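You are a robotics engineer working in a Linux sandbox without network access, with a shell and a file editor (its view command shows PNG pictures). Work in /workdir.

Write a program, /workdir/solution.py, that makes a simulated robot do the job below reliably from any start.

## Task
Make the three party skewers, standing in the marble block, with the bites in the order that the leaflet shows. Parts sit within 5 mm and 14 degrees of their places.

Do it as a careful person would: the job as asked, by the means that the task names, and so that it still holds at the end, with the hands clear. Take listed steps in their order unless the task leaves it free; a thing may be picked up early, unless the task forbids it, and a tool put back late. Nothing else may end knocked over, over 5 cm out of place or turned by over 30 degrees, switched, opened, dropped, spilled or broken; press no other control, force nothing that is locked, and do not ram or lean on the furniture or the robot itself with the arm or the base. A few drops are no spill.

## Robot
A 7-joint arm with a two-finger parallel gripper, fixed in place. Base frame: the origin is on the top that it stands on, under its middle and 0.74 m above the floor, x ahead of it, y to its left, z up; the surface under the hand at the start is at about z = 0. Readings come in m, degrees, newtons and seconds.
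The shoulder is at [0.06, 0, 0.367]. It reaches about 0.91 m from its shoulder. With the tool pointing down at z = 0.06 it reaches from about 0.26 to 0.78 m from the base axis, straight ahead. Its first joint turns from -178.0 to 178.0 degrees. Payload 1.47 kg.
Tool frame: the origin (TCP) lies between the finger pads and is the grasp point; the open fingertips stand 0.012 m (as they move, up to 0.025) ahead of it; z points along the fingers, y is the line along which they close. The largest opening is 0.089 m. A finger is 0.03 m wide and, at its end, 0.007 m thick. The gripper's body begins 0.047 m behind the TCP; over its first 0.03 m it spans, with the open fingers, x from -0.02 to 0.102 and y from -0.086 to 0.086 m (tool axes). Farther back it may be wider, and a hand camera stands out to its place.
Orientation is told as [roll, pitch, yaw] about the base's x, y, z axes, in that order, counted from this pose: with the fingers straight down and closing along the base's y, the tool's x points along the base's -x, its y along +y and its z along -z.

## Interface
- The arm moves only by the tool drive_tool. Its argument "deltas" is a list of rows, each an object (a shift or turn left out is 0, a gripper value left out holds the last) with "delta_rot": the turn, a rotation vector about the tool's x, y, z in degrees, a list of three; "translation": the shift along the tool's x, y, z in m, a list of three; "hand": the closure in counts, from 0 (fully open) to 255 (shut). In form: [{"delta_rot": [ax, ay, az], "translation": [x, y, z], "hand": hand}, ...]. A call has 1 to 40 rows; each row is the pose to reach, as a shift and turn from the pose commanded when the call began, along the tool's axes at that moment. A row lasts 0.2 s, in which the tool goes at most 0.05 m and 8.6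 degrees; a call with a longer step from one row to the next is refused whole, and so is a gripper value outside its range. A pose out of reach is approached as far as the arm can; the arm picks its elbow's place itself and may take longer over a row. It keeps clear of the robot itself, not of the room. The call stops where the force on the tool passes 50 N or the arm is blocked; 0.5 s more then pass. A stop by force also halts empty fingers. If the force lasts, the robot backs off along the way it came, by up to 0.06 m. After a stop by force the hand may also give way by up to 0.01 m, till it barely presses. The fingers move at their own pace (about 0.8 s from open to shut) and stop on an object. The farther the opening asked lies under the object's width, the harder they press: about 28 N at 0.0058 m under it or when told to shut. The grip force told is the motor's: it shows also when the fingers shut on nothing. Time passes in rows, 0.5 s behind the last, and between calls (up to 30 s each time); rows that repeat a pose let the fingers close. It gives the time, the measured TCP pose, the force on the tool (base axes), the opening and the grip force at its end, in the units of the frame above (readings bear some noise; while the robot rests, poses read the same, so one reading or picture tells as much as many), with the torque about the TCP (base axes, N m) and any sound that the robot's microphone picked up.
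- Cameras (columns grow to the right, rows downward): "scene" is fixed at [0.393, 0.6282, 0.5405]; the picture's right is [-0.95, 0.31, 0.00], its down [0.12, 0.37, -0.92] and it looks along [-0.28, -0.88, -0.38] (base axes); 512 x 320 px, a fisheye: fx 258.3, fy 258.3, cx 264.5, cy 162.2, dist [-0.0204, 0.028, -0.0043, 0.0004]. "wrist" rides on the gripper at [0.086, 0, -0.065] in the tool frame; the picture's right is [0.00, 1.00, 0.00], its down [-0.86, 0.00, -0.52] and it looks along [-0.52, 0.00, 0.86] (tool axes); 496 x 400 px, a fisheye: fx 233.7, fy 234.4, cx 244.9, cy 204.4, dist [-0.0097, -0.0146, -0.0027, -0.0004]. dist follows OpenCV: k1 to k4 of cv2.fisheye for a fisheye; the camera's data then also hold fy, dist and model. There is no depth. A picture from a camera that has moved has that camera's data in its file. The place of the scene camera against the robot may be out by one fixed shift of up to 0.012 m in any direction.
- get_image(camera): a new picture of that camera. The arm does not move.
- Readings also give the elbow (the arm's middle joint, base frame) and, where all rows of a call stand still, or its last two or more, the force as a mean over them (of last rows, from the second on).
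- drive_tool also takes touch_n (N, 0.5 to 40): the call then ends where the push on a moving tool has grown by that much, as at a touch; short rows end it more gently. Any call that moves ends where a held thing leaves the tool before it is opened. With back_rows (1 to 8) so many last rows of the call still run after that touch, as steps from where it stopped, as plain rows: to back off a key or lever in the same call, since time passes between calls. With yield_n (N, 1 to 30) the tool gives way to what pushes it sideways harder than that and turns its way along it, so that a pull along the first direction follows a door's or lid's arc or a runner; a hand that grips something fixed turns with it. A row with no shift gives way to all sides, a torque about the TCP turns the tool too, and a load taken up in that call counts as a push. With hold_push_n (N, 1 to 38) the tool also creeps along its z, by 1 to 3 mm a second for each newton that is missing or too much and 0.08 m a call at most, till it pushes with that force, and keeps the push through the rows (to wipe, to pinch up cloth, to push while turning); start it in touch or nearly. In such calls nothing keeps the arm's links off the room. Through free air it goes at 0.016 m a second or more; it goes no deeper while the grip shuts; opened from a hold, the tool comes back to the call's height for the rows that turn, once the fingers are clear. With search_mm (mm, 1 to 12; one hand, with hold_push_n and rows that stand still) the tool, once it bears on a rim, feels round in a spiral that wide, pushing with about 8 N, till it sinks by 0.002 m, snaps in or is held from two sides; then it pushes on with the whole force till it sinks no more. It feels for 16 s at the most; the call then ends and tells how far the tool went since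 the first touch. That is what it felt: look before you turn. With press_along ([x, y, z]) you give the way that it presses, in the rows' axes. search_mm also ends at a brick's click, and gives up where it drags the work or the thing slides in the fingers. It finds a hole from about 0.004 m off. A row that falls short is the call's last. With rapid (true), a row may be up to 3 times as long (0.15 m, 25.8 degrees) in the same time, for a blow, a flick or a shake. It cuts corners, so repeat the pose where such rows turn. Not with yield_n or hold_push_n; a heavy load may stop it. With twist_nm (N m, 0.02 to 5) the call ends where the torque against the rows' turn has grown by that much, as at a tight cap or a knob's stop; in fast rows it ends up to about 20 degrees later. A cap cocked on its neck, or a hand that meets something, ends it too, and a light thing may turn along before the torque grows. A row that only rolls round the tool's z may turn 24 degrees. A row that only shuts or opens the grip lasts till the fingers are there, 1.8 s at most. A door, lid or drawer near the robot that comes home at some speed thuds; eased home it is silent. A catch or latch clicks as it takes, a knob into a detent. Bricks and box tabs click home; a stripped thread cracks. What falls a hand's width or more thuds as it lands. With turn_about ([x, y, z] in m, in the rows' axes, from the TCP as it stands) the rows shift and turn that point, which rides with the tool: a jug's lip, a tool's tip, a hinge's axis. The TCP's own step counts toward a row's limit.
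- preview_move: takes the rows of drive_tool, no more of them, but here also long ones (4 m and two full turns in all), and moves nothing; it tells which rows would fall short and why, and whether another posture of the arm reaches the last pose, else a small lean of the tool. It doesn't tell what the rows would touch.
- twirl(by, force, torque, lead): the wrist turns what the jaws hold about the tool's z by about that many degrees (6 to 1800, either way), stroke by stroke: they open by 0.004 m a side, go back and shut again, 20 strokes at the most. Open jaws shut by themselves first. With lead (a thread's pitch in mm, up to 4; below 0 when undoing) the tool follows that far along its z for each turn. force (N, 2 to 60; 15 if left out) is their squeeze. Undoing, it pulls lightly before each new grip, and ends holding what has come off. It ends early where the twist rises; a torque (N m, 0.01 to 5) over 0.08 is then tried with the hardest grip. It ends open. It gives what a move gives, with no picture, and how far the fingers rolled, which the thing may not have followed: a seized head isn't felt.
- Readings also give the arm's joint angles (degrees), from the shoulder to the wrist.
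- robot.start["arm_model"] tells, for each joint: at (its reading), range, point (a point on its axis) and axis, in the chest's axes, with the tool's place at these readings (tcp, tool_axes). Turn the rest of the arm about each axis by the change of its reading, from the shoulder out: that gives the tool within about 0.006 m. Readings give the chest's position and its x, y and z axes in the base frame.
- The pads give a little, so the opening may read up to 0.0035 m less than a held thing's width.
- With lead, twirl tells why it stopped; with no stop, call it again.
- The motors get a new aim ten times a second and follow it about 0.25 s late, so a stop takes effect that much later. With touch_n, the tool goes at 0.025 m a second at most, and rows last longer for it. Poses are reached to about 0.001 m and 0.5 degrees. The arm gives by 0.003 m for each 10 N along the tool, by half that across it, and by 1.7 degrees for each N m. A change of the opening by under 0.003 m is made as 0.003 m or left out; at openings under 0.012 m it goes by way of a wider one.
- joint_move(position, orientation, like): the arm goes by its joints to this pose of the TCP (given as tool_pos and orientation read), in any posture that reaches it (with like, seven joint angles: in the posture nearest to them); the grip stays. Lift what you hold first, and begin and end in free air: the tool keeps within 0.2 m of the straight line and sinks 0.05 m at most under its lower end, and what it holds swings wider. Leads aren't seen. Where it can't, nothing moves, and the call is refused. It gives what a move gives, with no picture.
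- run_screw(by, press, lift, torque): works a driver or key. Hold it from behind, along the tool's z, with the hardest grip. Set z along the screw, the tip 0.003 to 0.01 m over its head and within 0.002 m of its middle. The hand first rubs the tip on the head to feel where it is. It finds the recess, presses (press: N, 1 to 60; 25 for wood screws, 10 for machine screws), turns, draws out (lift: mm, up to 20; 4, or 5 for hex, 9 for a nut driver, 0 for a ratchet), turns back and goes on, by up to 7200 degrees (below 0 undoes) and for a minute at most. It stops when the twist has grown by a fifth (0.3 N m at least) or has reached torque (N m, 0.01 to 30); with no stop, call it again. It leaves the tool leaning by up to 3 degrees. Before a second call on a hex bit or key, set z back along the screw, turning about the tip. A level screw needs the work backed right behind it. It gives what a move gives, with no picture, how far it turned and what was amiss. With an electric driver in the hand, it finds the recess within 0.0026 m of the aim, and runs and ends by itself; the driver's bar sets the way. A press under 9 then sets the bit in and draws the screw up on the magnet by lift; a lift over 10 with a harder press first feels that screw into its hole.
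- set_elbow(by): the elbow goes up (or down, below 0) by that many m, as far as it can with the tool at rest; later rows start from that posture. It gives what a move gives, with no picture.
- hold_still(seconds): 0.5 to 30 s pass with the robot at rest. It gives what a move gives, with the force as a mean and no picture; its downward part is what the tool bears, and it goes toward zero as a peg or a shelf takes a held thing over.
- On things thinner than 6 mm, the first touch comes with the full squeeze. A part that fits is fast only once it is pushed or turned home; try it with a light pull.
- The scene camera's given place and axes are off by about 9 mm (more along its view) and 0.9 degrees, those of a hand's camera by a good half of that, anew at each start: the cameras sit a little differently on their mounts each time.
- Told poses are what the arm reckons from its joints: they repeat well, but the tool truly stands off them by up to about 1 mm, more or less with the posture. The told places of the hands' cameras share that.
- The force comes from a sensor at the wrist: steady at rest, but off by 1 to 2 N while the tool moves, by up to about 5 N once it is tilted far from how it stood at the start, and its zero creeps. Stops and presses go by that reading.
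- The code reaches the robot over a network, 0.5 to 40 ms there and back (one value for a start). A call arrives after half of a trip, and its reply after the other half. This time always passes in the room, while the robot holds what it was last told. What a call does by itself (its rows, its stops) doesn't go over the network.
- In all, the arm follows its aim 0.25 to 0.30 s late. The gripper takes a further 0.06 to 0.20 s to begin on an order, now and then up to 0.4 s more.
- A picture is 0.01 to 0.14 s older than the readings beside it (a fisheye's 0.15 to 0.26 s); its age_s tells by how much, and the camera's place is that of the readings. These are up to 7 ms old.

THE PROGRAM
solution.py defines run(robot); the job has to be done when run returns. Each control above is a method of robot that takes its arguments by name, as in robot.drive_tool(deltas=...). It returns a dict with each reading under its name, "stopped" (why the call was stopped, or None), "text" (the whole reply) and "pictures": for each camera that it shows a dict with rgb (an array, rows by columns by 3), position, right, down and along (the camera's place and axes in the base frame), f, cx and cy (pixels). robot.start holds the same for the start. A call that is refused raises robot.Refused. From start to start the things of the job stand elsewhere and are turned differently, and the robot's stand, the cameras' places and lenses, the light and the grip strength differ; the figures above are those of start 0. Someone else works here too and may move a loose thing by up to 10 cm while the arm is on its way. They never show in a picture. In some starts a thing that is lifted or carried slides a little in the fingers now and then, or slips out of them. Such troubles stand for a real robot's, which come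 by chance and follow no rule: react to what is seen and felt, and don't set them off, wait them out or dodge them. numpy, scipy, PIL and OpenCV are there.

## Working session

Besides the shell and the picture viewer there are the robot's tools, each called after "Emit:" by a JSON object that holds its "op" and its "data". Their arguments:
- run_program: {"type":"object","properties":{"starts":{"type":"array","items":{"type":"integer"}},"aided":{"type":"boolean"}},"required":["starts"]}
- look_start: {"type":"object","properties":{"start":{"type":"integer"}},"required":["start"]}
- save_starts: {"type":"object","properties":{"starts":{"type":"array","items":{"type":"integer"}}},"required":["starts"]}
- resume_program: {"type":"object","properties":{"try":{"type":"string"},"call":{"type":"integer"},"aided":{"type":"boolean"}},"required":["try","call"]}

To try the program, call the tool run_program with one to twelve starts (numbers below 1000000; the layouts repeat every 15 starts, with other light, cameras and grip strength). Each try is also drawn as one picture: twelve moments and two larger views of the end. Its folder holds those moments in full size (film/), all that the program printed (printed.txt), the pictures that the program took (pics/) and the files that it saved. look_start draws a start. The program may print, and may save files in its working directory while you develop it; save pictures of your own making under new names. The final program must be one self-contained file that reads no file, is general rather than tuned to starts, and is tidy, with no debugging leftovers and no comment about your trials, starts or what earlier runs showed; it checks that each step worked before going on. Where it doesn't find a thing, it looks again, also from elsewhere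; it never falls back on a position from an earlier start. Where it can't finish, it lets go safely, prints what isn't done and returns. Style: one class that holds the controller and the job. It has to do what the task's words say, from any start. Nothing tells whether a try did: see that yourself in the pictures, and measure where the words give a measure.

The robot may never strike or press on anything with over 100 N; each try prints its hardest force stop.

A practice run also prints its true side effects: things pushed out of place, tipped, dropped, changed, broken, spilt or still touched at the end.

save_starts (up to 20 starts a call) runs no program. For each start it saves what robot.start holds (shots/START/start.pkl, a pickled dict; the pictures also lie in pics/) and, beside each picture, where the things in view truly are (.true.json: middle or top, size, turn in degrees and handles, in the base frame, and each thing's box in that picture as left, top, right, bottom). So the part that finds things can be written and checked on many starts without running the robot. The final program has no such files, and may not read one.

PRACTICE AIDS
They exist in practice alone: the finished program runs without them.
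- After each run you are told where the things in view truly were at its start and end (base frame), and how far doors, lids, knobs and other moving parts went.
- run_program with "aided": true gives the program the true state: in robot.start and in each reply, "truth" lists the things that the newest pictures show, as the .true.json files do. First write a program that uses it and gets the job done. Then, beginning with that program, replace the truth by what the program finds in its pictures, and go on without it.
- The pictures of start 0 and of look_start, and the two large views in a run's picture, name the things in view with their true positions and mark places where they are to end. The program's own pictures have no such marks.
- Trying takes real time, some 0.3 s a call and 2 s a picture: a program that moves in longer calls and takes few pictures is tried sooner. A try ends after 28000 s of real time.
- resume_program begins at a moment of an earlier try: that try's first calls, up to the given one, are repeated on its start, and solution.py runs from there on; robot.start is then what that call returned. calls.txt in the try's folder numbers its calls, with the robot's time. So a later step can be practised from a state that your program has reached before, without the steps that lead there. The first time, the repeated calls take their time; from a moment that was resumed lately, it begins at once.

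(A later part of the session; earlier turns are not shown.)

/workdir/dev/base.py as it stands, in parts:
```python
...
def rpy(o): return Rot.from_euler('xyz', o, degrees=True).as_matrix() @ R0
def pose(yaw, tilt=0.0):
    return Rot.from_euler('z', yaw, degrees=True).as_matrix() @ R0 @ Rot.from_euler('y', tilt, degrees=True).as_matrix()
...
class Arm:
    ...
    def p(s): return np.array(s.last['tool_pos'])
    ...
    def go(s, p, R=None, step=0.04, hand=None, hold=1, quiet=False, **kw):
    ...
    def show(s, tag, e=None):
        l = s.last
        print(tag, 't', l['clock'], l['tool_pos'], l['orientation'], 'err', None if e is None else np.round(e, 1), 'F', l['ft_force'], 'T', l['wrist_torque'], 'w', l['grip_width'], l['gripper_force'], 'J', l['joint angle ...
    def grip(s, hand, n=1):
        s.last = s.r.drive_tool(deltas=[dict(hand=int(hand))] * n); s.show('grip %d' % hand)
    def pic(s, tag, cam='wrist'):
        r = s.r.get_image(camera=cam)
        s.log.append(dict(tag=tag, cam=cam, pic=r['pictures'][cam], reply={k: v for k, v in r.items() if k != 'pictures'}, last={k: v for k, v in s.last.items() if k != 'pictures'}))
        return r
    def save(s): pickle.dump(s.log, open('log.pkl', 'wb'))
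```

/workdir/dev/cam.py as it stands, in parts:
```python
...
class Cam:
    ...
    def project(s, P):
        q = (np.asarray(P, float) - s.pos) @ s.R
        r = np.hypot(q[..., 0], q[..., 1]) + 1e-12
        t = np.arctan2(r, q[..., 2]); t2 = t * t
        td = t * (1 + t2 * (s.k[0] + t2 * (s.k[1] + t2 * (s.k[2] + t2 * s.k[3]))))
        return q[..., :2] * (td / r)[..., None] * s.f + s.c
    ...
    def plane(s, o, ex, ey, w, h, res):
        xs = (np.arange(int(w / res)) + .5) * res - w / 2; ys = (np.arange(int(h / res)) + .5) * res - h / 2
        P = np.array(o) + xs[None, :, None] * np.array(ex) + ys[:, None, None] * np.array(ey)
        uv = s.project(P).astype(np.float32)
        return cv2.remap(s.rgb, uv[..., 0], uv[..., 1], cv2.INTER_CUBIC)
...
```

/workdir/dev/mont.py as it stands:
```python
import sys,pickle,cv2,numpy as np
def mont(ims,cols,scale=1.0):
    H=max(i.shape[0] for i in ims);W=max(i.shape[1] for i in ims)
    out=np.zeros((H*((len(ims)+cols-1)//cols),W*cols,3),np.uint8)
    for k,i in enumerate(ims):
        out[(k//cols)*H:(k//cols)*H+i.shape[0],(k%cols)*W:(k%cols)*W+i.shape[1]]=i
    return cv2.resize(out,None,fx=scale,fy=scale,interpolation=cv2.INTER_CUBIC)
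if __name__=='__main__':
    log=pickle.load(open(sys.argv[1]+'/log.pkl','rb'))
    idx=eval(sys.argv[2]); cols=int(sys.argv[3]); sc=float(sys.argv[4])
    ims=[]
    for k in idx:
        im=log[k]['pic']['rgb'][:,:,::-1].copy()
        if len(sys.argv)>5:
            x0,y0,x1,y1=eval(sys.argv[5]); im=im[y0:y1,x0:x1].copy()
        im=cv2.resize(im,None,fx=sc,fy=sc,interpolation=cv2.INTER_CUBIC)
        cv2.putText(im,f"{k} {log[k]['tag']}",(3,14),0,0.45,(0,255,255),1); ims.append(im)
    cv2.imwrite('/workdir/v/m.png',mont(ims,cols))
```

View /workdir/v/m.png

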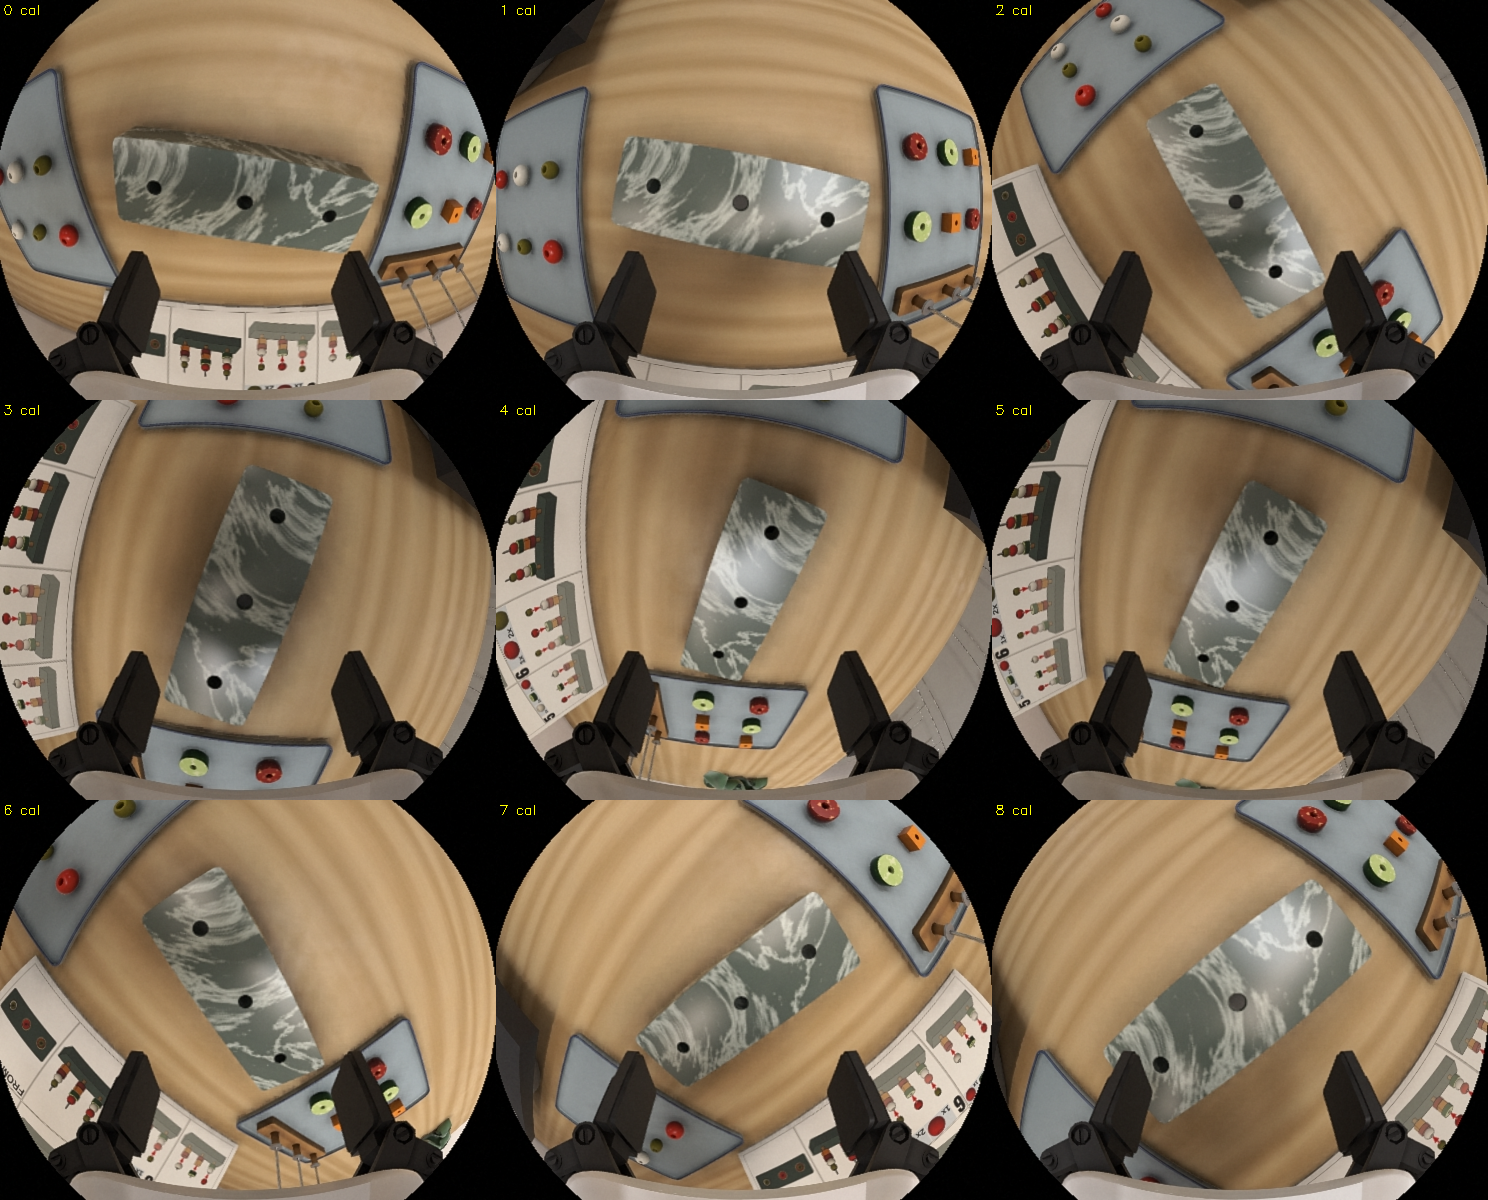

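```bash
cd /workdir && cat > dev/cal1.py <<'EOF'
import sys; sys.path.insert(0,'dev')
from cam import *; from base import rpy; from mont import mont
import pickle
from scipy.optimize import least_squares
from scipy.ndimage import map_coordinates
from scipy.spatial.transform import Rotation as Rot
log=pickle.load(open('runs/005_start0/log.pkl','rb'))+[pickle.load(open('runs/004_start0/log.pkl','rb'))[k] for k in (6,7,16)]
C=[Cam(l['pic']) for l in log]
for c,l in zip(C,log):
    R=rpy(l['last']['orientation']); p=np.array(l['last']['tool_pos'])
    print(np.round(R.T@(c.pos-p)*1000,1), np.round(Rot.from_matrix(R.T@c.R).as_rotvec(degrees=True),2))
u=np.array([np.cos(np.radians(-101)),np.sin(np.radians(-101)),0])
H=[np.array([0.284,0.358,0.032])+u*k*0.07 for k in (-1,0,1)]
ang=np.linspace(0,2*np.pi,36,endpoint=False); ring=np.c_[np.cos(ang),np.sin(ang),0*ang]
obs=[];ims=[]
for i,c in enumerate(C):
    g=np.log(c.rgb.astype(float).mean(2)+10)
    def S(P):
        uv=c.project(P); return map_coordinates(g,[uv[...,1],uv[...,0]],order=1)
    for j,h in enumerate(H):
        d=np.arange(-0.008,0.0081,0.0004); G=h+np.stack(np.meshgrid(d,d,[0]),-1).reshape(-1,3)
        sc=np.minimum(S(G[:,None]+ring*0.0075)-S(G[:,None]+ring*0.0053),0.5).mean(1); b=G[sc.argmax()]
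        rr=np.arange(0.0035,0.0095,0.0001)
        for it in range(2):
            prof=np.exp(S(b+ring[:,None]*rr[None,:,None])); gr=cv2.GaussianBlur(np.gradient(prof,axis=1),(0,1),3)
            r=rr[gr.argmax(1)]
            f=least_squares(lambda x:x[0]*ring[:,0]+x[1]*ring[:,1]+x[2]-r,[0,0,.0064],loss='cauchy',f_scale=0.0002)
            b=b+[f.x[0],f.x[1],0]
        print(i,j,np.round((b-h)*1000,2),round(f.x[2]*1000,2),round(sc.max(),2),round(np.median(abs(f.fun))*1000,2))
        if sc.max()>0.25 and np.median(abs(f.fun))<0.00025: obs.append((i,j,c.project(b)))
def cams(x):
    out=[]
    for l in log:
        c=Cam(l['pic']); c.pos=c.pos+c.R@x[:3]; c.R=c.R@Rot.from_rotvec(x[3:6]).as_matrix(); out.append(c)
    return out
def res(x):
    cs=cams(x); return np.concatenate([cs[i].project(x[6+3*j:9+3*j])-uv for i,j,uv in obs])
f=least_squares(res,np.r_[np.zeros(6),np.ravel(H)],loss='soft_l1',f_scale=0.5,x_scale=0.001)
print(np.round(f.x[:3]*1000,2),np.round(np.degrees(f.x[3:6]),2)); Hh=f.x[6:].reshape(3,3); print(Hh, np.linalg.norm(np.diff(Hh,axis=0),axis=1))
for o,r in zip(obs,f.fun.reshape(-1,2)): print(o[:2],np.round(r,2),end='; ')
np.save('dev/cal0.npy',f.x[:6])
EOF
python3 dev/cal1.py
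```

```text
[ 85.7  -0.1 -64.1] [-24.46 -24.3   87.48]
[ 85.5  -0.1 -64.5] [-24.41 -24.41  87.4 ]
[ 85.2  -0.3 -64.5] [-24.46 -24.37  87.49]
[ 86.2  -0.7 -64.1] [-24.47 -24.47  87.47]
[ 86.5  -0.8 -64.1] [-24.48 -24.39  87.46]
[ 86.7  -0.4 -63.8] [-24.38 -24.44  87.43]
[ 85.8  -0.4 -64.1] [-24.52 -24.38  87.46]
[ 85.7   0.3 -64.1] [-24.41 -24.29  87.48]
[ 85.5   0.6 -64.3] [-24.34 -24.33  87.46]
[ 85.9   0.1 -63.9] [-24.51 -24.37  87.5 ]
[ 85.5  -0.1 -64.4] [-24.45 -24.35  87.47]
[ 86.    0.1 -64.5] [-24.49 -24.27  87.56]
0 0 [-2.62  1.19  0.  ] 6.14 0.5 0.12
0 1 [-2.27 -0.29  0.  ] 6.25 0.5 0.06
0 2 [-2.27 -2.01  0.  ] 6.27 0.5 0.13
1 0 [-1.65  1.87  0.  ] 6.42 0.5 0.09
1 1 [-1.36 -0.32  0.  ] 6.45 0.5 0.07
1 2 [-1.29 -2.71  0.  ] 6.37 0.5 0.11
2 0 [-0.67 -0.06  0.  ] 6.3 0.5 0.13
2 1 [-0.49 -1.99  0.  ] 6.36 0.5 0.11
2 2 [-0.46 -4.12  0.  ] 6.35 0.5 0.06
3 0 [ 1.01 -0.81  0.  ] 6.39 0.5 0.1
3 1 [ 1.07 -2.79  0.  ] 6.38 0.5 0.05
3 2 [ 1.11 -5.02  0.  ] 6.28 0.5 0.1
4 0 [ 1.72 -3.16  0.  ] 6.05 0.5 0.25
4 1 [ 1.81 -3.84  0.  ] 6.2 0.5 0.1
4 2 [ 1.45 -4.77  0.  ] 6.29 0.5 0.09
5 0 [ 2.76 -3.52  0.  ] 6.15 0.5 0.22
5 1 [ 2.73 -4.03  0.  ] 6.27 0.5 0.12
5 2 [ 2.72 -4.93  0.  ] 6.21 0.5 0.1
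6 0 [-1.47 -1.71  0.  ] 6.05 0.5 0.2
6 1 [-1.26 -2.75  0.  ] 6.3 0.5 0.09
6 2 [-1.07 -4.18  0.  ] 6.37 0.5 0.09
7 0 [-1.16  3.79  0.  ] 6.37 0.5 0.07
7 1 [-1.23  2.06  0.  ] 6.33 0.5 0.11
7 2 [-1.37  0.65  0.  ] 6.26 0.5 0.14
8 0 [-0.74  3.89  0.  ] 6.52 0.5 0.09
8 1 [-0.62  1.31  0.  ] 6.44 0.5 0.13
8 2 [-0.72 -1.09  0.  ] 6.42 0.5 0.08
9 0 [-2.45  1.72  0.  ] 6.27 0.5 0.11
9 1 [-2.28  0.12  0.  ] 6.29 0.5 0.1
9 2 [-2.33 -1.68  0.  ] 6.35 0.5 0.06
10 0 [-0.01  2.04  0.  ] 6.53 0.23 0.31
10 1 [ 0.08 -0.37  0.  ] 6.37 0.5 0.05
10 2 [-0.05 -2.73  0.  ] 6.4 0.49 0.09
11 0 [-5.58  4.36  0.  ] 6.26 0.5 0.22
11 1 [-5.55  3.42  0.  ] 6.34 0.5 0.12
11 2 [-5.44  2.24  0.  ] 6.37 0.5 0.17
[-0.51 -0.44  5.56] [-0.86  0.2  -0.05]
[[0.29770744 0.4270275  0.03117569]
 [0.28487732 0.35784585 0.03104104]
 [0.27184868 0.28877856 0.03107143]] [0.07036144 0.07028539]
(0, 0) [0.07 0.02]; (0, 1) [ 0.02 -0.04]; (0, 2) [0.03 0.11]; (1, 0) [-0.05  0.11]; (1, 1) [ 0.03 -0.05]; (1, 2) [ 0.11 -0.25]; (2, 0) [-0.15 -0.51]; (2, 1) [-0.09 -0.37]; (2, 2) [-0.1  -0.58]; (3, 0) [-0.3   0.08]; (3, 1) [-0.53  0.35]; (3, 2) [-0.22  0.23]; (4, 1) [ 0.03 -0.09]; (4, 2) [-0.15 -0.21]; (5, 0) [0.55 0.7 ]; (5, 1) [0.49 0.66]; (5, 2) [0.83 0.6 ]; (6, 0) [-0.01 -0.19]; (6, 1) [-0.19  0.05]; (6, 2) [-0.27  0.01]; (7, 0) [ 0.02 -0.06]; (7, 1) [ 0.01 -0.04]; (7, 2) [ 0.09 -0.13]; (8, 0) [0.45 0.08]; (8, 1) [0.24 0.17]; (8, 2) [ 0.41 -0.06]; (9, 0) [-0.22 -0.37]; (9, 1) [-0.54 -0.34]; (9, 2) [-0.61 -0.19]; (10, 1) [ 0.14 -0.01]; (10, 2) [0.15 0.22]; (11, 0) [0.28 0.12]; (11, 1) [0.   0.22]; (11, 2) [-0.13  0.13]; 
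```

```bash
cd /workdir && python3 - <<'EOF'
import sys; sys.path.insert(0,'dev')
from cam import *; from mont import mont
import pickle
ims=[]
def grid(im,res,step=0.05):
    im=im[:,:,::-1].copy(); h,w=im.shape[:2]; ov=im.copy()
    for k in range(-30,31):
        x=int(w/2+k*step/res); y=int(h/2+k*step/res)
        col=(0,0,255) if k==0 else (0,255,255)
        cv2.line(ov,(x,0),(x,h),col); cv2.line(ov,(0,y),(w,y),col)
    return cv2.addWeighted(np.clip(im*1.5,0,255).astype(np.uint8),.75,ov,.25,0)
for s,c in ((6,'wrist'),(12,'wrist'),(4,'wrist'),(13,'wrist'),(13,'scene'),(8,'scene')):
    d=pickle.load(open(f'shots/{s}/start.pkl','rb'))
    im=grid(Cam(d['pictures'][c]).plane([0,0,0.1],[1,0,0],[0,-1,0],0.6,0.6,0.001),0.001)
    cv2.putText(im,f'{s} {c}',(5,20),0,0.7,(0,255,255),2); ims.append(im)
cv2.imwrite('v/a.png',mont(ims,3))
EOF
```

```text
(no output)
```

View /workdir/v/a.png

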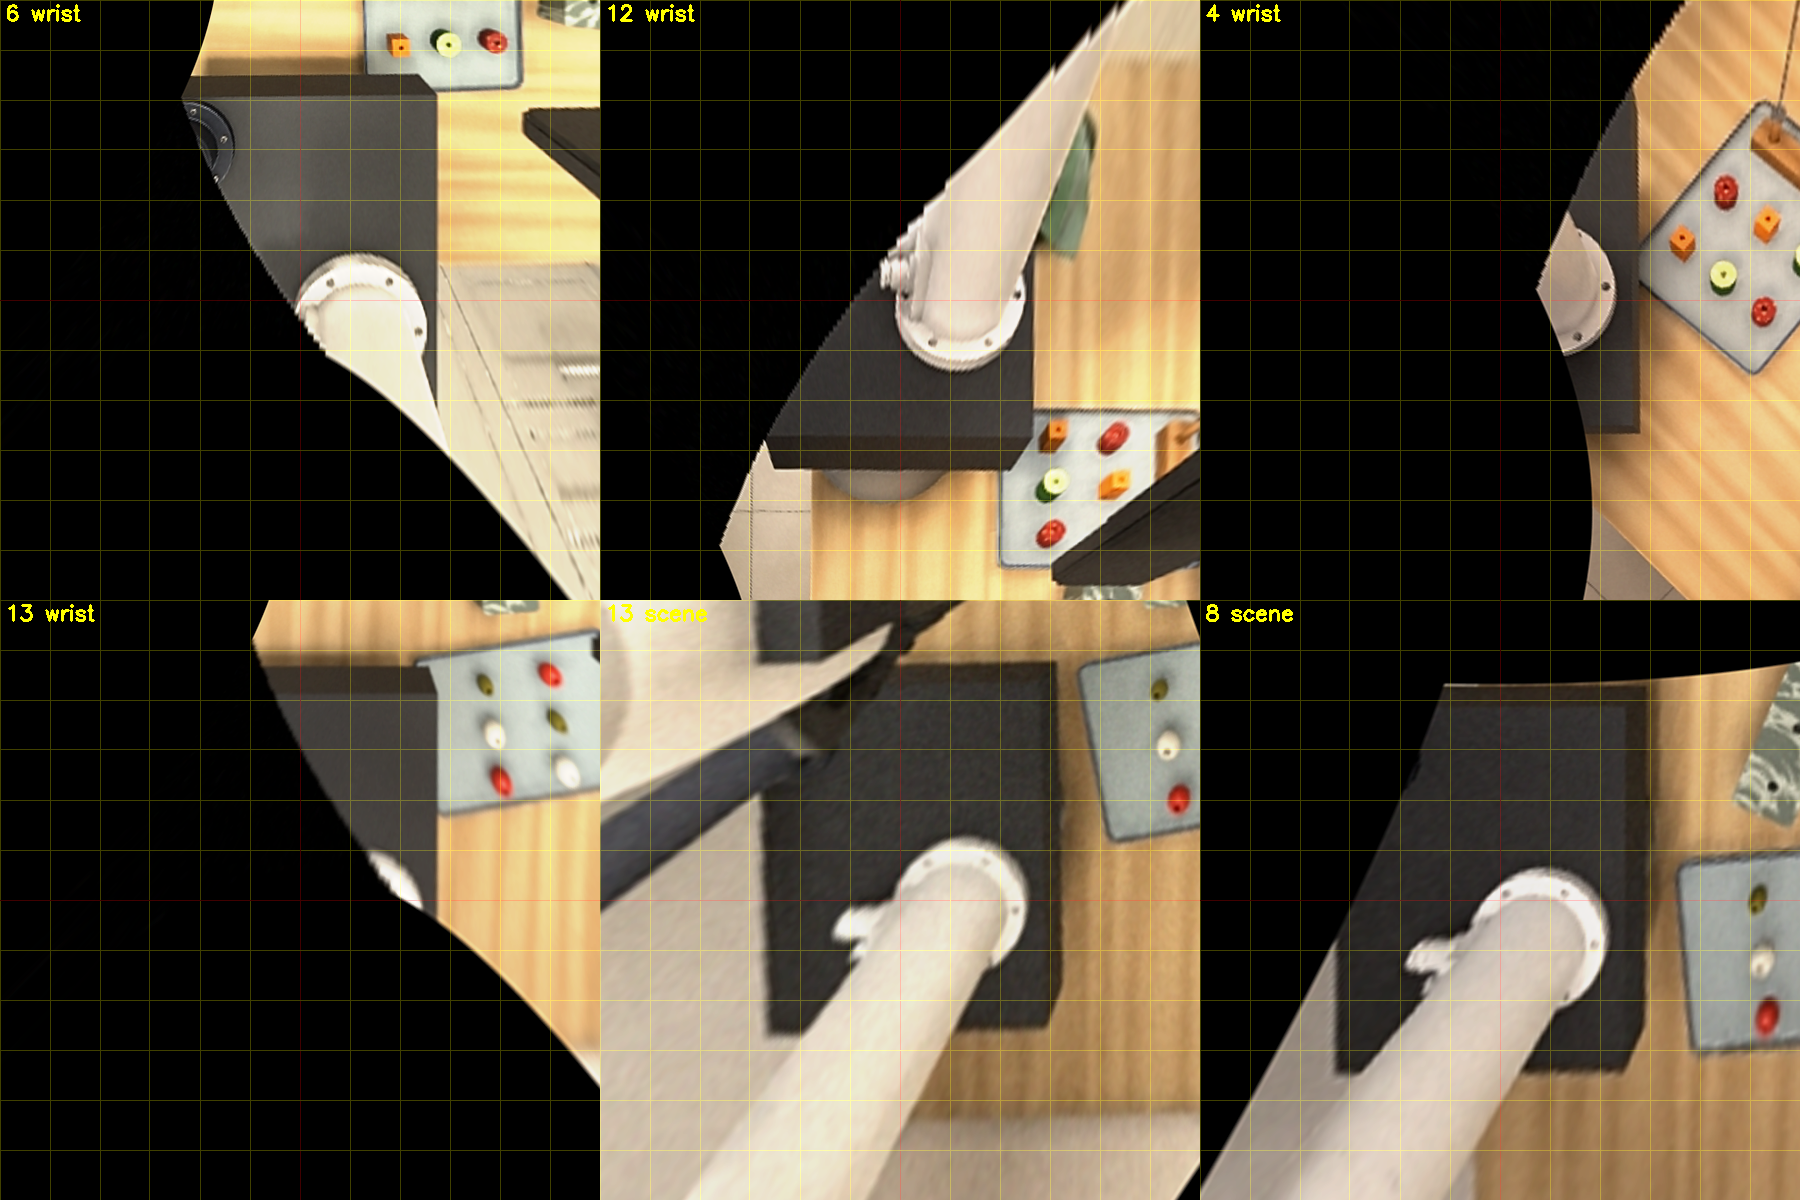

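```bash
cd /workdir && cat > dev/e3.py <<'EOF'
def cnt(w): return int(round(255 * (1 - w / 0.0887)))
def run(robot):
    a = Arm(robot)
    Z = np.array([0, 0, 1.0])
    H = np.array([[0.2977, 0.4270, 0], [0.2849, 0.3578, 0], [0.2718, 0.2888, 0]])
    P = np.array([[0.3935, 0.557, 0], [0.3915, 0.617, 0], [0.3895, 0.677, 0]])
    def down(d, step=0.004, **kw):
        n = int(np.ceil(abs(d) / step))
        a.last = robot.drive_tool(deltas=[dict(translation=(a.R.T @ (-Z * d * k / n)).tolist()) for k in range(1, n + 1)], **kw); a.show('down %.3f' % d); print('    ', [l for l in a.last['text'].split('\n') if l.split(':')[0] not in a.last or 'sound' in l])
    for i, (yaw, tilt, zg) in enumerate(((-90, 0, 0.112), (0, 30, 0.08), (-90, 0, 0.112))):
        R = pose(yaw, tilt); off = R @ np.array([0, 0, 0.008])
        a.go(a.p * [1, 1, 0] + Z * 0.24)
        a.go(P[i] + Z * 0.22 - off, R, hand=cnt(0.03))
        a.go(P[i] + Z * (zg - 0.005) - off, R, step=0.02, touch_n=5); a.pic('open')
        a.grip(255); a.pic('shut')
        p0 = a.p + off - P[i]; print('hold', p0)
        a.go(a.p + Z * 0.03, R, step=0.01)
        a.go(a.p + Z * 0.13, R); a.pic('up')
        h = H[2 - i] + ([0.0015, 0, 0] if i == 2 else 0)
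        a.go(h * [1, 1, 0] + p0 * [1, 1, 0] - off * [1, 1, 0] + Z * a.p[2], R)
        tgt = h + p0 - off + Z * (0.032 + 0.004 - 0.004)
        a.go(tgt, R, step=0.03)
        a.pic('above'); 
        down(0.04, touch_n=4); a.pic('touch')
        a.last = robot.drive_tool(deltas=[{}] * 5, hold_push_n=8, search_mm=3, press_along=(a.R.T @ -Z).tolist()); a.show('search'); print(a.last['text'])
        print('bottom z', a.p[2] - (p0 - off)[2] + 0.004)
        a.pic('in')
        a.grip(cnt(0.03))
        a.go(a.p + Z * 0.1, R, step=0.02); r = a.pic('done')
        print([(t['centre'], t['tilt']) for t in r['truth'] if t['name'] in ('party pick', 'marble block')])
    a.go([0.22, 0.36, 0.2], pose(0, 0)); a.pic('end')
    a.save()
EOF
cat dev/base.py dev/e3.py > solution.py
```

```text
(no output)
```

Emit:
{"op": "run_program", "data": {"starts": [0], "aided": true}}

```text
start 0: the program ran to its end; ended at 105 s after 59 calls; force stops 0; side effects: none; picture: runs/006_start0/film.png
truly, at the start (base frame, m): marble block middle [0.284, 0.358, 0.016], turned -101.0 degrees; party pick middle [0.389, 0.677, 0.074], turned -88.0 degrees; cucumber chunk middle [0.221, 0.612, 0.012], turned -88.0 degrees; mozzarella pearl middle [0.25, 0.082, 0.015], turned -89.0 degrees; pierced tomato middle [0.251, 0.016, 0.016], turned -89.0 degrees; queen olive middle [0.249, 0.148, 0.015], turned -89.0 degrees; party pick middle [0.391, 0.617, 0.074], turned -88.0 degrees; salami chunk middle [0.223, 0.546, 0.012], turned -88.0 degrees; cheddar cube middle [0.219, 0.677, 0.014], turned -88.0 degrees; cucumber chunk middle [0.308, 0.548, 0.012], turned -88.0 degrees; pierced tomato middle [0.339, 0.149, 0.016], turned -89.0 degrees; party pick middle [0.393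, 0.557, 0.074], turned -88.0 degrees; cheddar cube middle [0.306, 0.614, 0.014], turned -88.0 degrees; salami chunk middle [0.304, 0.68, 0.012], turned -88.0 degrees; mozzarella pearl middle [0.341, 0.017, 0.015], turned -89.0 degrees; queen olive middle [0.34, 0.083, 0.015], turned -89.0 degrees
truly, at the end (base frame, m): marble block middle [0.284, 0.358, 0.016], turned -101.0 degrees; party pick middle [0.39, 0.677, 0.074], turned -88.0 degrees; cucumber chunk middle [0.221, 0.611, 0.012], turned -88.0 degrees; mozzarella pearl middle [0.25, 0.082, 0.015], turned -89.0 degrees; pierced tomato middle [0.251, 0.016, 0.016], turned -89.0 degrees; queen olive middle [0.249, 0.148, 0.015], turned -89.0 degrees; party pick middle [0.391, 0.617, 0.074], turned -88.0 degrees; salami chunk middle [0.223, 0.545, 0.012], turned -88.0 degrees; cheddar cube middle [0.219, 0.677, 0.014], turned -88.0 degrees; cucumber chunk middle [0.308, 0.548, 0.012], turned -88.0 degrees; pierced tomato middle [0.339, 0.149, 0.016], turned -89.0 degrees; party pick middle [0.271, 0.289, 0.078], turned -90.0 degrees; cheddar cube middle [0.306, 0.614, 0.014], turned -88.0 degrees; salami chunk middle [0.304, 0.68, 0.012], turned -88.0 degrees; mozzarella pearl middle [0.341, 0.017, 0.015], turned -89.0 degrees; queen olive middle [0.34, 0.083, 0.015], turned -89.0 degrees
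1  94.1] F [0.5, 0.1, 0.3] T [-0.03, 0.08, 0.01] w 0.0299 0.0 J [63.0, 74.6, -1.3, 18.2, 3.7, 86.3, -34.2] None []
grip 255 t 78.4 [0.3809, 0.647, 0.2091] [-1.6, 2.1, -83.3] err None F [0.5, 0.0, 0.3] T [0.0, 0.08, 0.0] w 0.0 22.7 J [63.0, 74.6, -1.3, 18.3, 3.7, 86.3, -34.2] None []
hold [-0.0086 -0.03    0.2011]
go t 79.4 [0.3795, 0.6453, 0.2191] [-1.0, 1.4, -86.0] err [ -1.4  -1.7 -20. ] F [-0.2, 0.2, -0.1] T [-0.03, -0.04, 0.01] w 0.0 22.6 J [63.5, 71.9, -2.0, 21.6, 3.5, 85.9, -31.4] None []
go t 80.4 [0.3794, 0.6437, 0.23] [-1.0, 1.5, -86.0] err [-1.000e-01 -1.600e+00 -1.191e+02] F [-0.3, 0.0, -0.3] T [0.0, -0.04, 0.01] w 0.0 22.8 J [63.4, 72.1, -1.9, 19.3, 3.4, 87.8, -31.3] None []
go t 82.9 [0.2893, 0.3973, 0.2298] [0.0, 0.1, -90.0] err [-1.3  0.3 -0.2] F [0.1, 0.6, -0.2] T [-0.1, 0.02, 0.0] w 0.0 22.5 J [57.3, 5.3, 2.7, 127.8, -0.2, 46.8, -29.9] None []
go t 83.9 [0.2908, 0.3967, 0.2407] [-0.1, 0.1, -90.0] err [ 0.2 -0.3 -0.4] F [0.1, 0.1, 0.3] T [-0.02, 0.02, 0.0] w 0.0 22.8 J [57.1, 4.4, 2.7, 126.9, -0.1, 48.7, -30.2] None []
down 0.040 t 86.5 [0.2912, 0.3972, 0.2007] [-0.1, 0.0, -89.9] err None F [0.3, 0.3, -0.1] T [-0.04, 0.04, 0.01] w 0.0 22.2 J [56.8, 8.6, 3.0, 129.1, -0.5, 42.4, -29.9] None []
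     []
search t 99.1 [0.2919, 0.3968, 0.1212] [-0.1, 0.0, -90.0] err None F [0.1, 0.2, -0.2] T [-0.03, 0.01, 0.0] w 0.0 22.0 J [56.4, 19.2, 3.2, 130.9, -1.9, 29.9, -29.0] None []
clock: 99.1
tool_pos: [0.2919, 0.3968, 0.1212]
orientation: [-0.1, 0.0, -90.0]
ft_force: [0.1, 0.2, -0.2]
mean force: [0.16, 0.22, -0.19]
wrist_torque: [-0.03, 0.01, 0.0]
grip_width: 0.0
gripper_force: 22.0
joint angles: [56.4, 19.2, 3.2, 130.9, -1.9, 29.9, -29.0]
elbow: [0.138, 0.123, 0.626]
joints allow a turn about the tool's z of: [230.0, -190.0]
chest position: [0.0, 0.0001, 0.3671]
chest axes: [[1.0, 0.0, 0.0], [0.0, 1.0, 0.0], [0.0, 0.0, 1.0]]
bottom z -0.0839
grip 169 t 100.5 [0.2916, 0.3969, 0.1209] [0.2, 0.0, -90.0] err None F [0.0, -0.2, -0.1] T [0.02, 0.0, 0.0] w 0.0299 0.0 J [56.7, 19.2, 3.0, 131.0, -2.3, 29.7, -28.5] None []
go t 102.2 [0.2913, 0.3974, 0.2214] [0.2, 0.0, -90.0] err [-0.3  0.5  0.5] F [0.4, 0.0, -0.3] T [-0.01, 0.06, 0.0] w 0.0299 0.1 J [55.4, 6.4, 4.5, 128.1, -0.9, 45.5, -29.5] None []
[([0.284, 0.358, 0.016], 0), ([0.391, 0.617, 0.074], 0), ([0.271, 0.289, 0.078], 0)]
go t 105.4 [0.2199, 0.3592, 0.2002] [0.0, 0.4, -0.2] err [-0.1 -0.8  0.2] F [0.2, 0.0, -0.1] T [0.0, 0.03, 0.0] w 0.0299 0.1 J [55.0, -2.5, 10.8, 142.8, 1.3, 39.8, -114.9] None []
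```

```bash
cd /workdir && cut -c1-220 runs/006_start0/printed.txt | sed 's/None \[\]//' | head -48; python3 dev/mont.py runs/006_start0 "range(7)" 4 1.0
```

```text
go t 1.4 [0.2972, 0.4234, 0.2399] [0.0, 0.0, 0.0] err [ 0.5 -0.3 -0.1] F [-0.2, -0.2, 0.5] T [0.02, -0.03, 0.01] w 0.0887 0.0 J [54.3, 9.1, 6.6, 121.2, -1.3, 49.9, -118.3] 
go t 4.5 [0.3932, 0.5573, 0.2276] [-0.2, -0.1, -89.8] err [-0.3  0.3 -0.4] F [-0.1, -0.5, 0.0] T [0.07, -0.01, 0.01] w 0.0299 0.1 J [63.6, 41.2, -6.6, 74.7, 4.9, 64.6, -33.7] 
go t 9.8 [0.3941, 0.5574, 0.1158] [0.4, 0.1, -90.2] err [0.6 0.4 0.8] F [0.1, 0.1, 0.1] T [-0.01, 0.02, 0.01] w 0.0299 0.1 J [62.9, 49.7, -5.2, 79.3, 4.8, 50.9, -33.3] 
grip 255 t 11.2 [0.3939, 0.5573, 0.1158] [0.2, 0.2, -90.2] err None F [-0.3, 0.4, 0.0] T [-0.03, 0.06, 0.01] w 0.0041 25.0 J [62.8, 49.8, -5.1, 79.2, 4.9, 51.0, -33.4] 
hold [0.0004 0.0003 0.1078]
go t 12.6 [0.3938, 0.5569, 0.1457] [0.0, -0.3, -90.2] err [-0.1 -0.4 -0.1] F [-0.2, -0.2, 0.0] T [0.03, -0.03, 0.0] w 0.0036 25.6 J [63.9, 47.3, -6.8, 78.3, 5.9, 55.0, -33.9] 
go t 14.2 [0.394, 0.5565, 0.2761] [0.2, 0.1, -89.7] err [ 0.2 -0.4  0.4] F [-0.1, 0.0, -0.1] T [0.0, -0.02, 0.0] w 0.0036 25.6 J [63.1, 38.6, -6.1, 70.9, 4.0, 70.5, -33.3] 
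go t 16.6 [0.2717, 0.2892, 0.2748] [-0.3, 0.0, -90.2] err [-0.5  0.1 -1.3] F [-0.2, 0.2, -0.3] T [-0.03, -0.02, 0.01] w 0.0036 25.6 J [63.9, -17.9, -9.9, 143.9, -3.4, 53.9, -33.3] 
go t 18.3 [0.2721, 0.289, 0.1476] [0.1, 0.1, -89.7] err [-0.1 -0.1 -0.2] F [-0.1, 0.0, -0.1] T [-0.01, -0.02, 0.01] w 0.0036 24.9 J [63.4, 0.0, -9.7, 151.9, -0.1, 27.9, -36.5] 
down 0.040 t 20.7 [0.2717, 0.2893, 0.1191] [0.0, 0.1, -89.7] err None F [-1.2, 0.3, 0.0] T [-0.04, 0.07, 0.0] w 0.0036 25.5 J [63.0, 5.7, -8.8, 152.1, 2.5, 22.2, -38.3] stopped in row 9: the force on the tool changed by 
     []
search t 37.9 [0.2721, 0.2907, 0.1129] [-0.3, 0.4, -90.4] err None F [-2.8, -1.3, 9.1] T [-0.1, 0.18, 0.01] w 0.0036 25.3 J [61.0, 7.1, -6.7, 151.9, 3.7, 20.9, -38.8] 
clock: 37.9
tool_pos: [0.2721, 0.2907, 0.1129]
orientation: [-0.3, 0.4, -90.4]
ft_force: [-2.8, -1.3, 9.1]
mean force: [-2.1, -0.13, 7.65]
wrist_torque: [-0.1, 0.18, 0.01]
grip_width: 0.0036
gripper_force: 25.3
joint angles: [61.0, 7.1, -6.7, 151.9, 3.7, 20.9, -38.8]
elbow: [0.108, 0.0741, 0.6511]
joints allow a turn about the tool's z of: [250.0, -140.0]
the tool went since the first touch: [-0.0002, 0.0006, -0.0059]
chest position: [0.0, 0.0001, 0.3671]
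chest axes: [[1.0, 0.0, 0.0001], [0.0, 1.0, 0.0001], [-0.0001, -0.0001, 1.0]]
bottom z 0.0010999999999999864
grip 169 t 39.5 [0.2721, 0.2906, 0.1129] [-0.3, 0.3, -90.4] err None F [-0.2, -0.1, -0.5] T [0.01, -0.03, 0.01] w 0.0299 0.0 J [61.0, 7.2, -6.8, 151.8, 3.4, 21.1, -38.5] 
go t 41.5 [0.2714, 0.2892, 0.2096] [0.2, -0.1, -89.5] err [-0.7 -1.4 -3.3] F [0.1, 0.1, 0.0] T [-0.01, 0.03, 0.0] w 0.0299 0.1 J [59.9, -10.3, -6.0, 149.4, -2.0, 40.8, -35.0] 
[([0.284, 0.358, 0.016], 0), ([0.391, 0.617, 0.074], 0), ([0.271, 0.289, 0.078], 0)]
go t 42.5 [0.2713, 0.2894, 0.2398] [0.2, -0.1, -89.5] err [-0.1  0.2 -0.2] F [-0.2, 0.4, -0.5] T [-0.07, -0.03, 0.0] w 0.0299 0.0 J [59.5, -14.3, -5.6, 147.3, -2.2, 46.9, -34.9] 
go t 45.8 [0.3806, 0.5786, 0.2271] [-3.1, 27.0, -11.7] err [-14.9 -38.4   0.2] F [0.0, -0.1, -0.2] T [0.01, -0.02, 0.0] w 0.0299 0.1 J [51.4, 70.1, 4.1, 25.0, 19.3, 99.3, -115.0] 
go t 46.8 [0.3812, 0.5797, 0.2168] [-2.7, 27.4, -11.1] err [-14.3 -37.3 134.9] F [-0.3, 0.0, -0.9] T [0.0, 0.0, 0.0] w 0.0299 0.0 J [51.4, 74.4, 5.1, 18.8, 18.6, 101.2, -114.9] 
grip 255 t 48.1 [0.3813, 0.5795, 0.2176] [-2.6, 27.4, -11.1] err None F [0.0, 0.2, -0.3] T [-0.03, 0.01, 0.02] w 0.0 22.7 J [51.3, 74.3, 5.2, 18.9, 18.7, 101.1, -114.9] 
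hold [-0.0142    -0.0375     0.2106718]
go t 49.0 [0.381, 0.5782, 0.2197] [-2.7, 27.4, -10.6] err [ -0.3  -1.3 -27.9] F [0.3, 0.1, -0.5] T [-0.02, 0.05, 0.02] w 0.0 22.7 J [51.3, 74.2, 5.2, 18.9, 18.6, 101.6, -115.3] 
go t 49.8 [0.3809, 0.5769, 0.2307] [-2.2, 27.4, -9.8] err [-1.00e-01 -1.30e+00 -1.19e+02] F [0.2, -0.2, -0.1] T [0.01, 0.0, 0.0] w 0.0 22.8 J [51.1, 72.5, 5.2, 20.2, 18.6, 101.9, -115.9] 
go t 52.4 [0.2764, 0.3194, 0.2304] [0.4, 30.0, 0.4] err [ 1.7 -0.9 -0.3] F [0.2, 0.3, 0.0] T [-0.05, 0.01, 0.03] w 0.0 22.3 J [36.5, 7.9, 8.0, 124.7, 20.9, 70.8, -146.7] 
go t 53.3 [0.2742, 0.3206, 0.2497] [-0.1, 30.1, 0.1] err [-0.5  0.3  0.1] F [0.1, -0.2, -0.6] T [0.02, 0.03, 0.0] w 0.0 22.8 J [36.5, 6.3, 8.2, 123.2, 20.5, 74.0, -145.2] 
down 0.040 t 55.9 [0.2744, 0.3204, 0.2095] [-0.2, 30.2, 0.1] err None F [0.3, 0.1, -0.6] T [-0.03, 0.07, 0.02] w 0.0 22.7 J [36.5, 10.3, 8.6, 125.5, 20.8, 68.0, -146.8] 
     []
search t 68.5 [0.2747, 0.3205, 0.1294] [-0.1, 30.1, 0.1] err None F [-0.3, 0.3, 0.2] T [-0.05, -0.08, 0.03] w 0.0 22.5 J [36.4, 20.5, 9.4, 127.4, 21.4, 56.3, -150.1] 
clock: 68.5
tool_pos: [0.2747, 0.3205, 0.1294]
orientation: [-0.1, 30.1, 0.1]
ft_force: [-0.3, 0.3, 0.2]
mean force: [0.01, 0.23, -0.15]
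wrist_torque: [-0.05, -0.08, 0.03]
```

View /workdir/v/m.png

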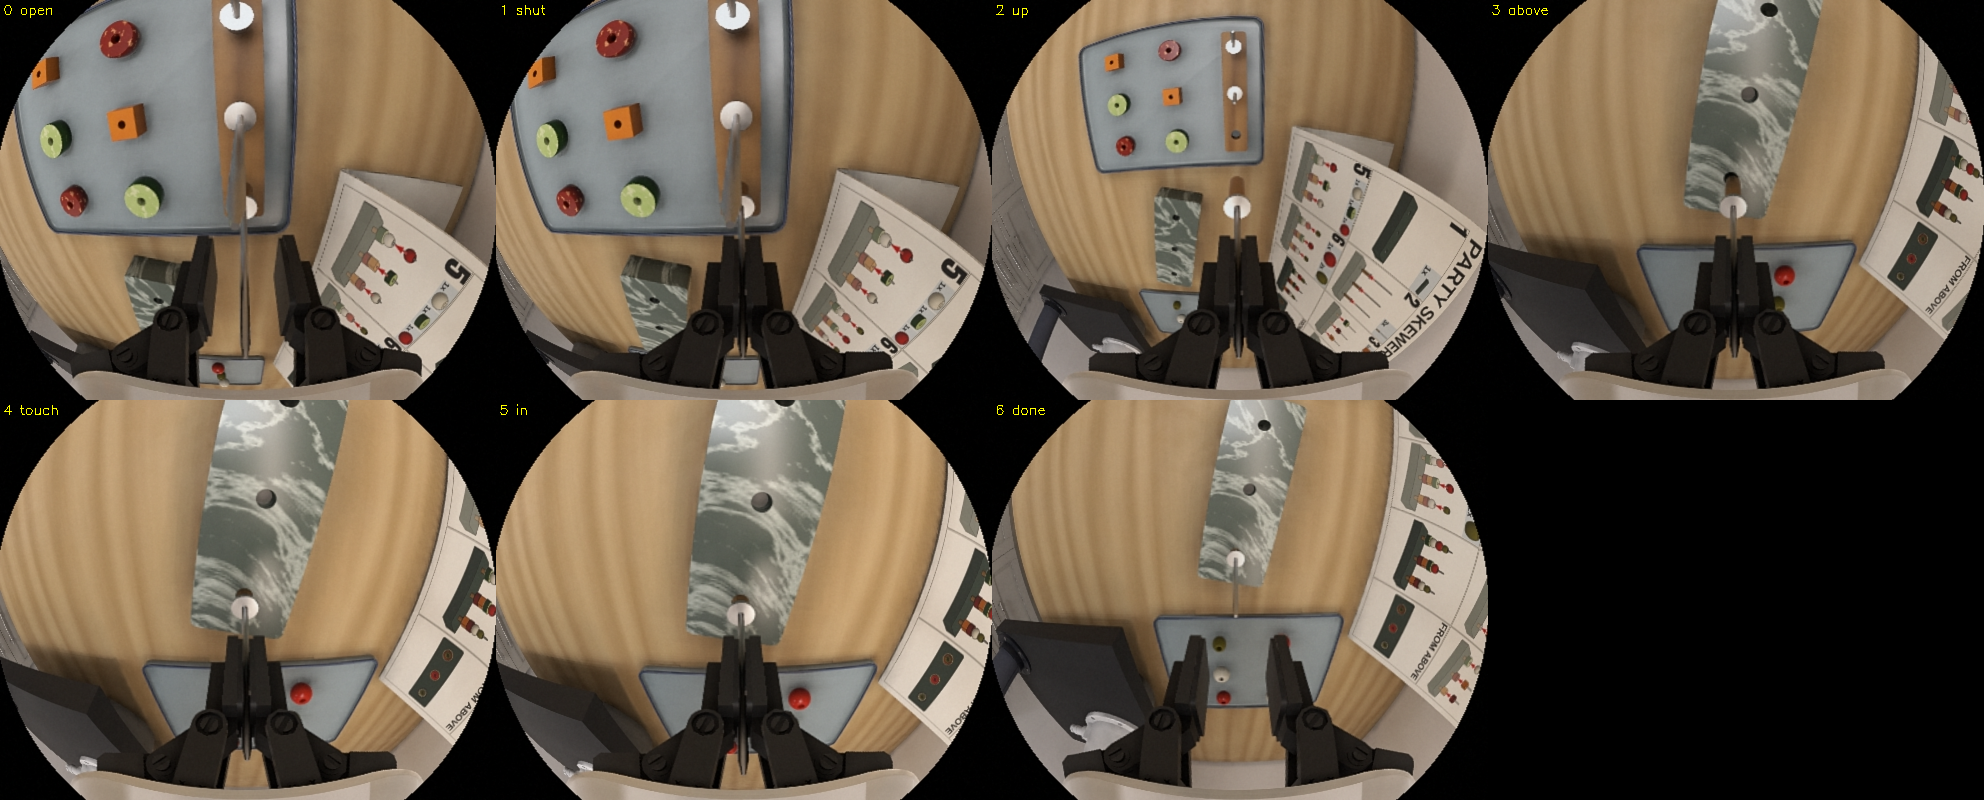

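```bash
cd /workdir && python3 - <<'EOF'
import sys; sys.path.insert(0,'dev')
from cam import *; from base import rpy; from mont import mont
import pickle
from scipy.spatial.transform import Rotation as Rot
from scipy.optimize import least_squares
log=pickle.load(open('runs/004_start0/log.pkl','rb'))
seen={}
for l in log+pickle.load(open('runs/006_start0/log.pkl','rb')):
    for t in l['reply']['truth']:
        seen[t['name']]=t
for k,t in seen.items(): print(t)
x=np.load('dev/cal0.npy')
def cal(l):
    c=Cam(l['pic'])
    if l['cam']=='wrist': c.pos=c.pos+c.R@x[:3]; c.R=c.R@Rot.from_rotvec(x[3:6]).as_matrix()
    return c
C=[cal(l) for l in log]
st=pickle.load(open('shots/0/start.pkl','rb')); m=st['arm_model']
def fk(q):
    R=np.eye(3); t=np.zeros(3)
    for a,p,d in zip(np.array(m['axis']),np.array(m['point']),np.radians(np.array(q)-m['at'])):
        r=Rot.from_rotvec(a/np.linalg.norm(a)*d).as_matrix(); t=t+R@(p-r@p); R=R@r
    return R@m['tcp']+t+[0,0,0.367], R@np.array(m['tool_axes']).T
for l in log[::3]+pickle.load(open('runs/005_start0/log.pkl','rb'))[::2]:
    p,R=fk(l['last']['joint angles']); print(np.round((p-l['last']['tool_pos'])*1000,1),np.round(Rot.from_matrix(R.T@rpy(l['last']['orientation'])).magnitude()*57.3,2),end=' | ')
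print()
def grid(im,res,step=0.05):
    im=im[:,:,::-1].copy(); h,w=im.shape[:2]; ov=im.copy()
    for k in range(-30,31):
        x=int(w/2+k*step/res); y=int(h/2+k*step/res)
        col=(0,0,255) if k==0 else (0,255,255)
        cv2.line(ov,(x,0),(x,h),col); cv2.line(ov,(0,y),(w,y),col)
    return cv2.addWeighted(im,.7,ov,.3,0)
# leaflet plane by photo consistency
def frame(p):
    u=np.array([np.cos(p[1]),np.sin(p[1]),0]); v=np.array([-u[1],u[0],0]); up=v*np.cos(p[2])+np.array([0,0,np.sin(p[2])])
    return np.array([0.559,0.354,0.133])+v*p[0],u,up
def tex(c,p,res=0.002):
    o,u,up=frame(p); return c.plane(o,u,-up,0.4,0.28,res).astype(float).mean(2)
from scipy.optimize import minimize
def cost(p):
    T=[cv2.GaussianBlur(tex(C[k],p),(0,0),1.2) for k in (1,2,3)]; T=[t-cv2.GaussianBlur(t,(0,0),5) for t in T]
    return sum(np.minimum(abs(T[i]-T[j]),12).mean() for i,j in ((0,1),(1,2),(0,2)))
best=min(((cost([d,np.radians(-93),np.radians(a)]),d,a) for d in np.arange(-0.04,0.04,0.005) for a in range(45,80,3)))
r=minimize(cost,[best[1]+1e-3,np.radians(-93),np.radians(best[2])],method='Nelder-Mead'); print(best,r.x[0],np.degrees(r.x[1:]))
o,u,up=frame(r.x); print(o)
ims=[grid(C[k].plane(o,u,-up,0.5,0.36,0.0005),0.0005) for k in (2,3)]
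# hand from the side
for k in (19,14):
    l=log[k]; R=rpy(l['last']['orientation']); p=np.array(l['last']['tool_pos'])
    ims.append(grid(C[k].plane(p-R[:,2]*0.15,R[:,0],R[:,2],0.5,0.36,0.0005),0.0005))
cv2.imwrite('v/a.png',mont(ims,2))
EOF
```

```text
{'name': 'marble block', 'centre': [0.284, 0.358, 0.016], 'size': [0.21, 0.075, 0.032], 'yaw': -101.0, 'tilt': 0, 'foot_top_z': [0.0, 0.032]}
{'name': 'party pick', 'centre': [0.271, 0.289, 0.078], 'size': [0.018, 0.018, 0.14], 'yaw': -90.0, 'tilt': 0, 'foot_top_z': [0.008, 0.148]}
{'name': 'cucumber chunk', 'centre': [0.308, 0.548, 0.012], 'size': [0.033, 0.033, 0.016], 'yaw': -88.0, 'tilt': 0, 'foot_top_z': [0.004, 0.02]}
{'name': 'mozzarella pearl', 'centre': [0.341, 0.017, 0.015], 'size': [0.028, 0.028, 0.022], 'yaw': -89.0, 'tilt': 0, 'foot_top_z': [0.004, 0.026]}
{'name': 'pierced tomato', 'centre': [0.339, 0.149, 0.016], 'size': [0.028, 0.028, 0.023], 'yaw': -89.0, 'tilt': 0, 'foot_top_z': [0.004, 0.027]}
{'name': 'queen olive', 'centre': [0.34, 0.083, 0.015], 'size': [0.021, 0.021, 0.021], 'yaw': -89.0, 'tilt': 0, 'foot_top_z': [0.004, 0.025]}
{'name': 'salami chunk', 'centre': [0.304, 0.68, 0.012], 'size': [0.03, 0.03, 0.016], 'yaw': -88.0, 'tilt': 0, 'foot_top_z': [0.004, 0.02]}
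{'name': 'cheddar cube', 'centre': [0.306, 0.614, 0.014], 'size': [0.023, 0.023, 0.02], 'yaw': -88.0, 'tilt': 0, 'foot_top_z': [0.004, 0.024]}
{'name': 'party skewers leaflet', 'centre': [0.559, 0.354, 0.133], 'size': [0.42, 0.193, 0.265], 'yaw': -93.0, 'tilt': 0, 'foot_top_z': [0.0, 0.265]}
{'name': 'pick tray', 'centre': [0.292, 0.614, 0.009], 'size': [0.22, 0.28, 0.018], 'yaw': -88.0, 'tilt': 0, 'foot_top_z': [0.0, 0.018]}
{'name': 'bite tray', 'centre': [0.295, 0.082, 0.006], 'size': [0.22, 0.28, 0.011], 'yaw': -89.0, 'tilt': 0, 'foot_top_z': [0.0, 0.011]}
[-0.7  0.5 -0.4] 0.15 | [0.6 0.1 0.5] 0.16 | [-0.9 -0.2 -0.3] 0.09 | [ 0.3  0.1 -0.3] 0.07 | [-0.1  0.1 -0.4] 0.05 | [-0.6  0.3  0. ] 0.06 | [-0.6  0.4  0.1] 0.06 | [-0.1  0.4  0. ] 0.08 | [ 0.3 -0.1 -0.1] 0.02 | [ 0.3  0.1 -0.1] 0.05 | [0.3 0.5 0. ] 0.06 | [-0.1  0.4  0.1] 0.04 | 
(np.float64(14.722062955989625), np.float64(-0.02000000000000001), 60) -0.021994709964098993 [-92.77158346  60.51547285]
[0.53703102 0.35506354 0.133     ]
```

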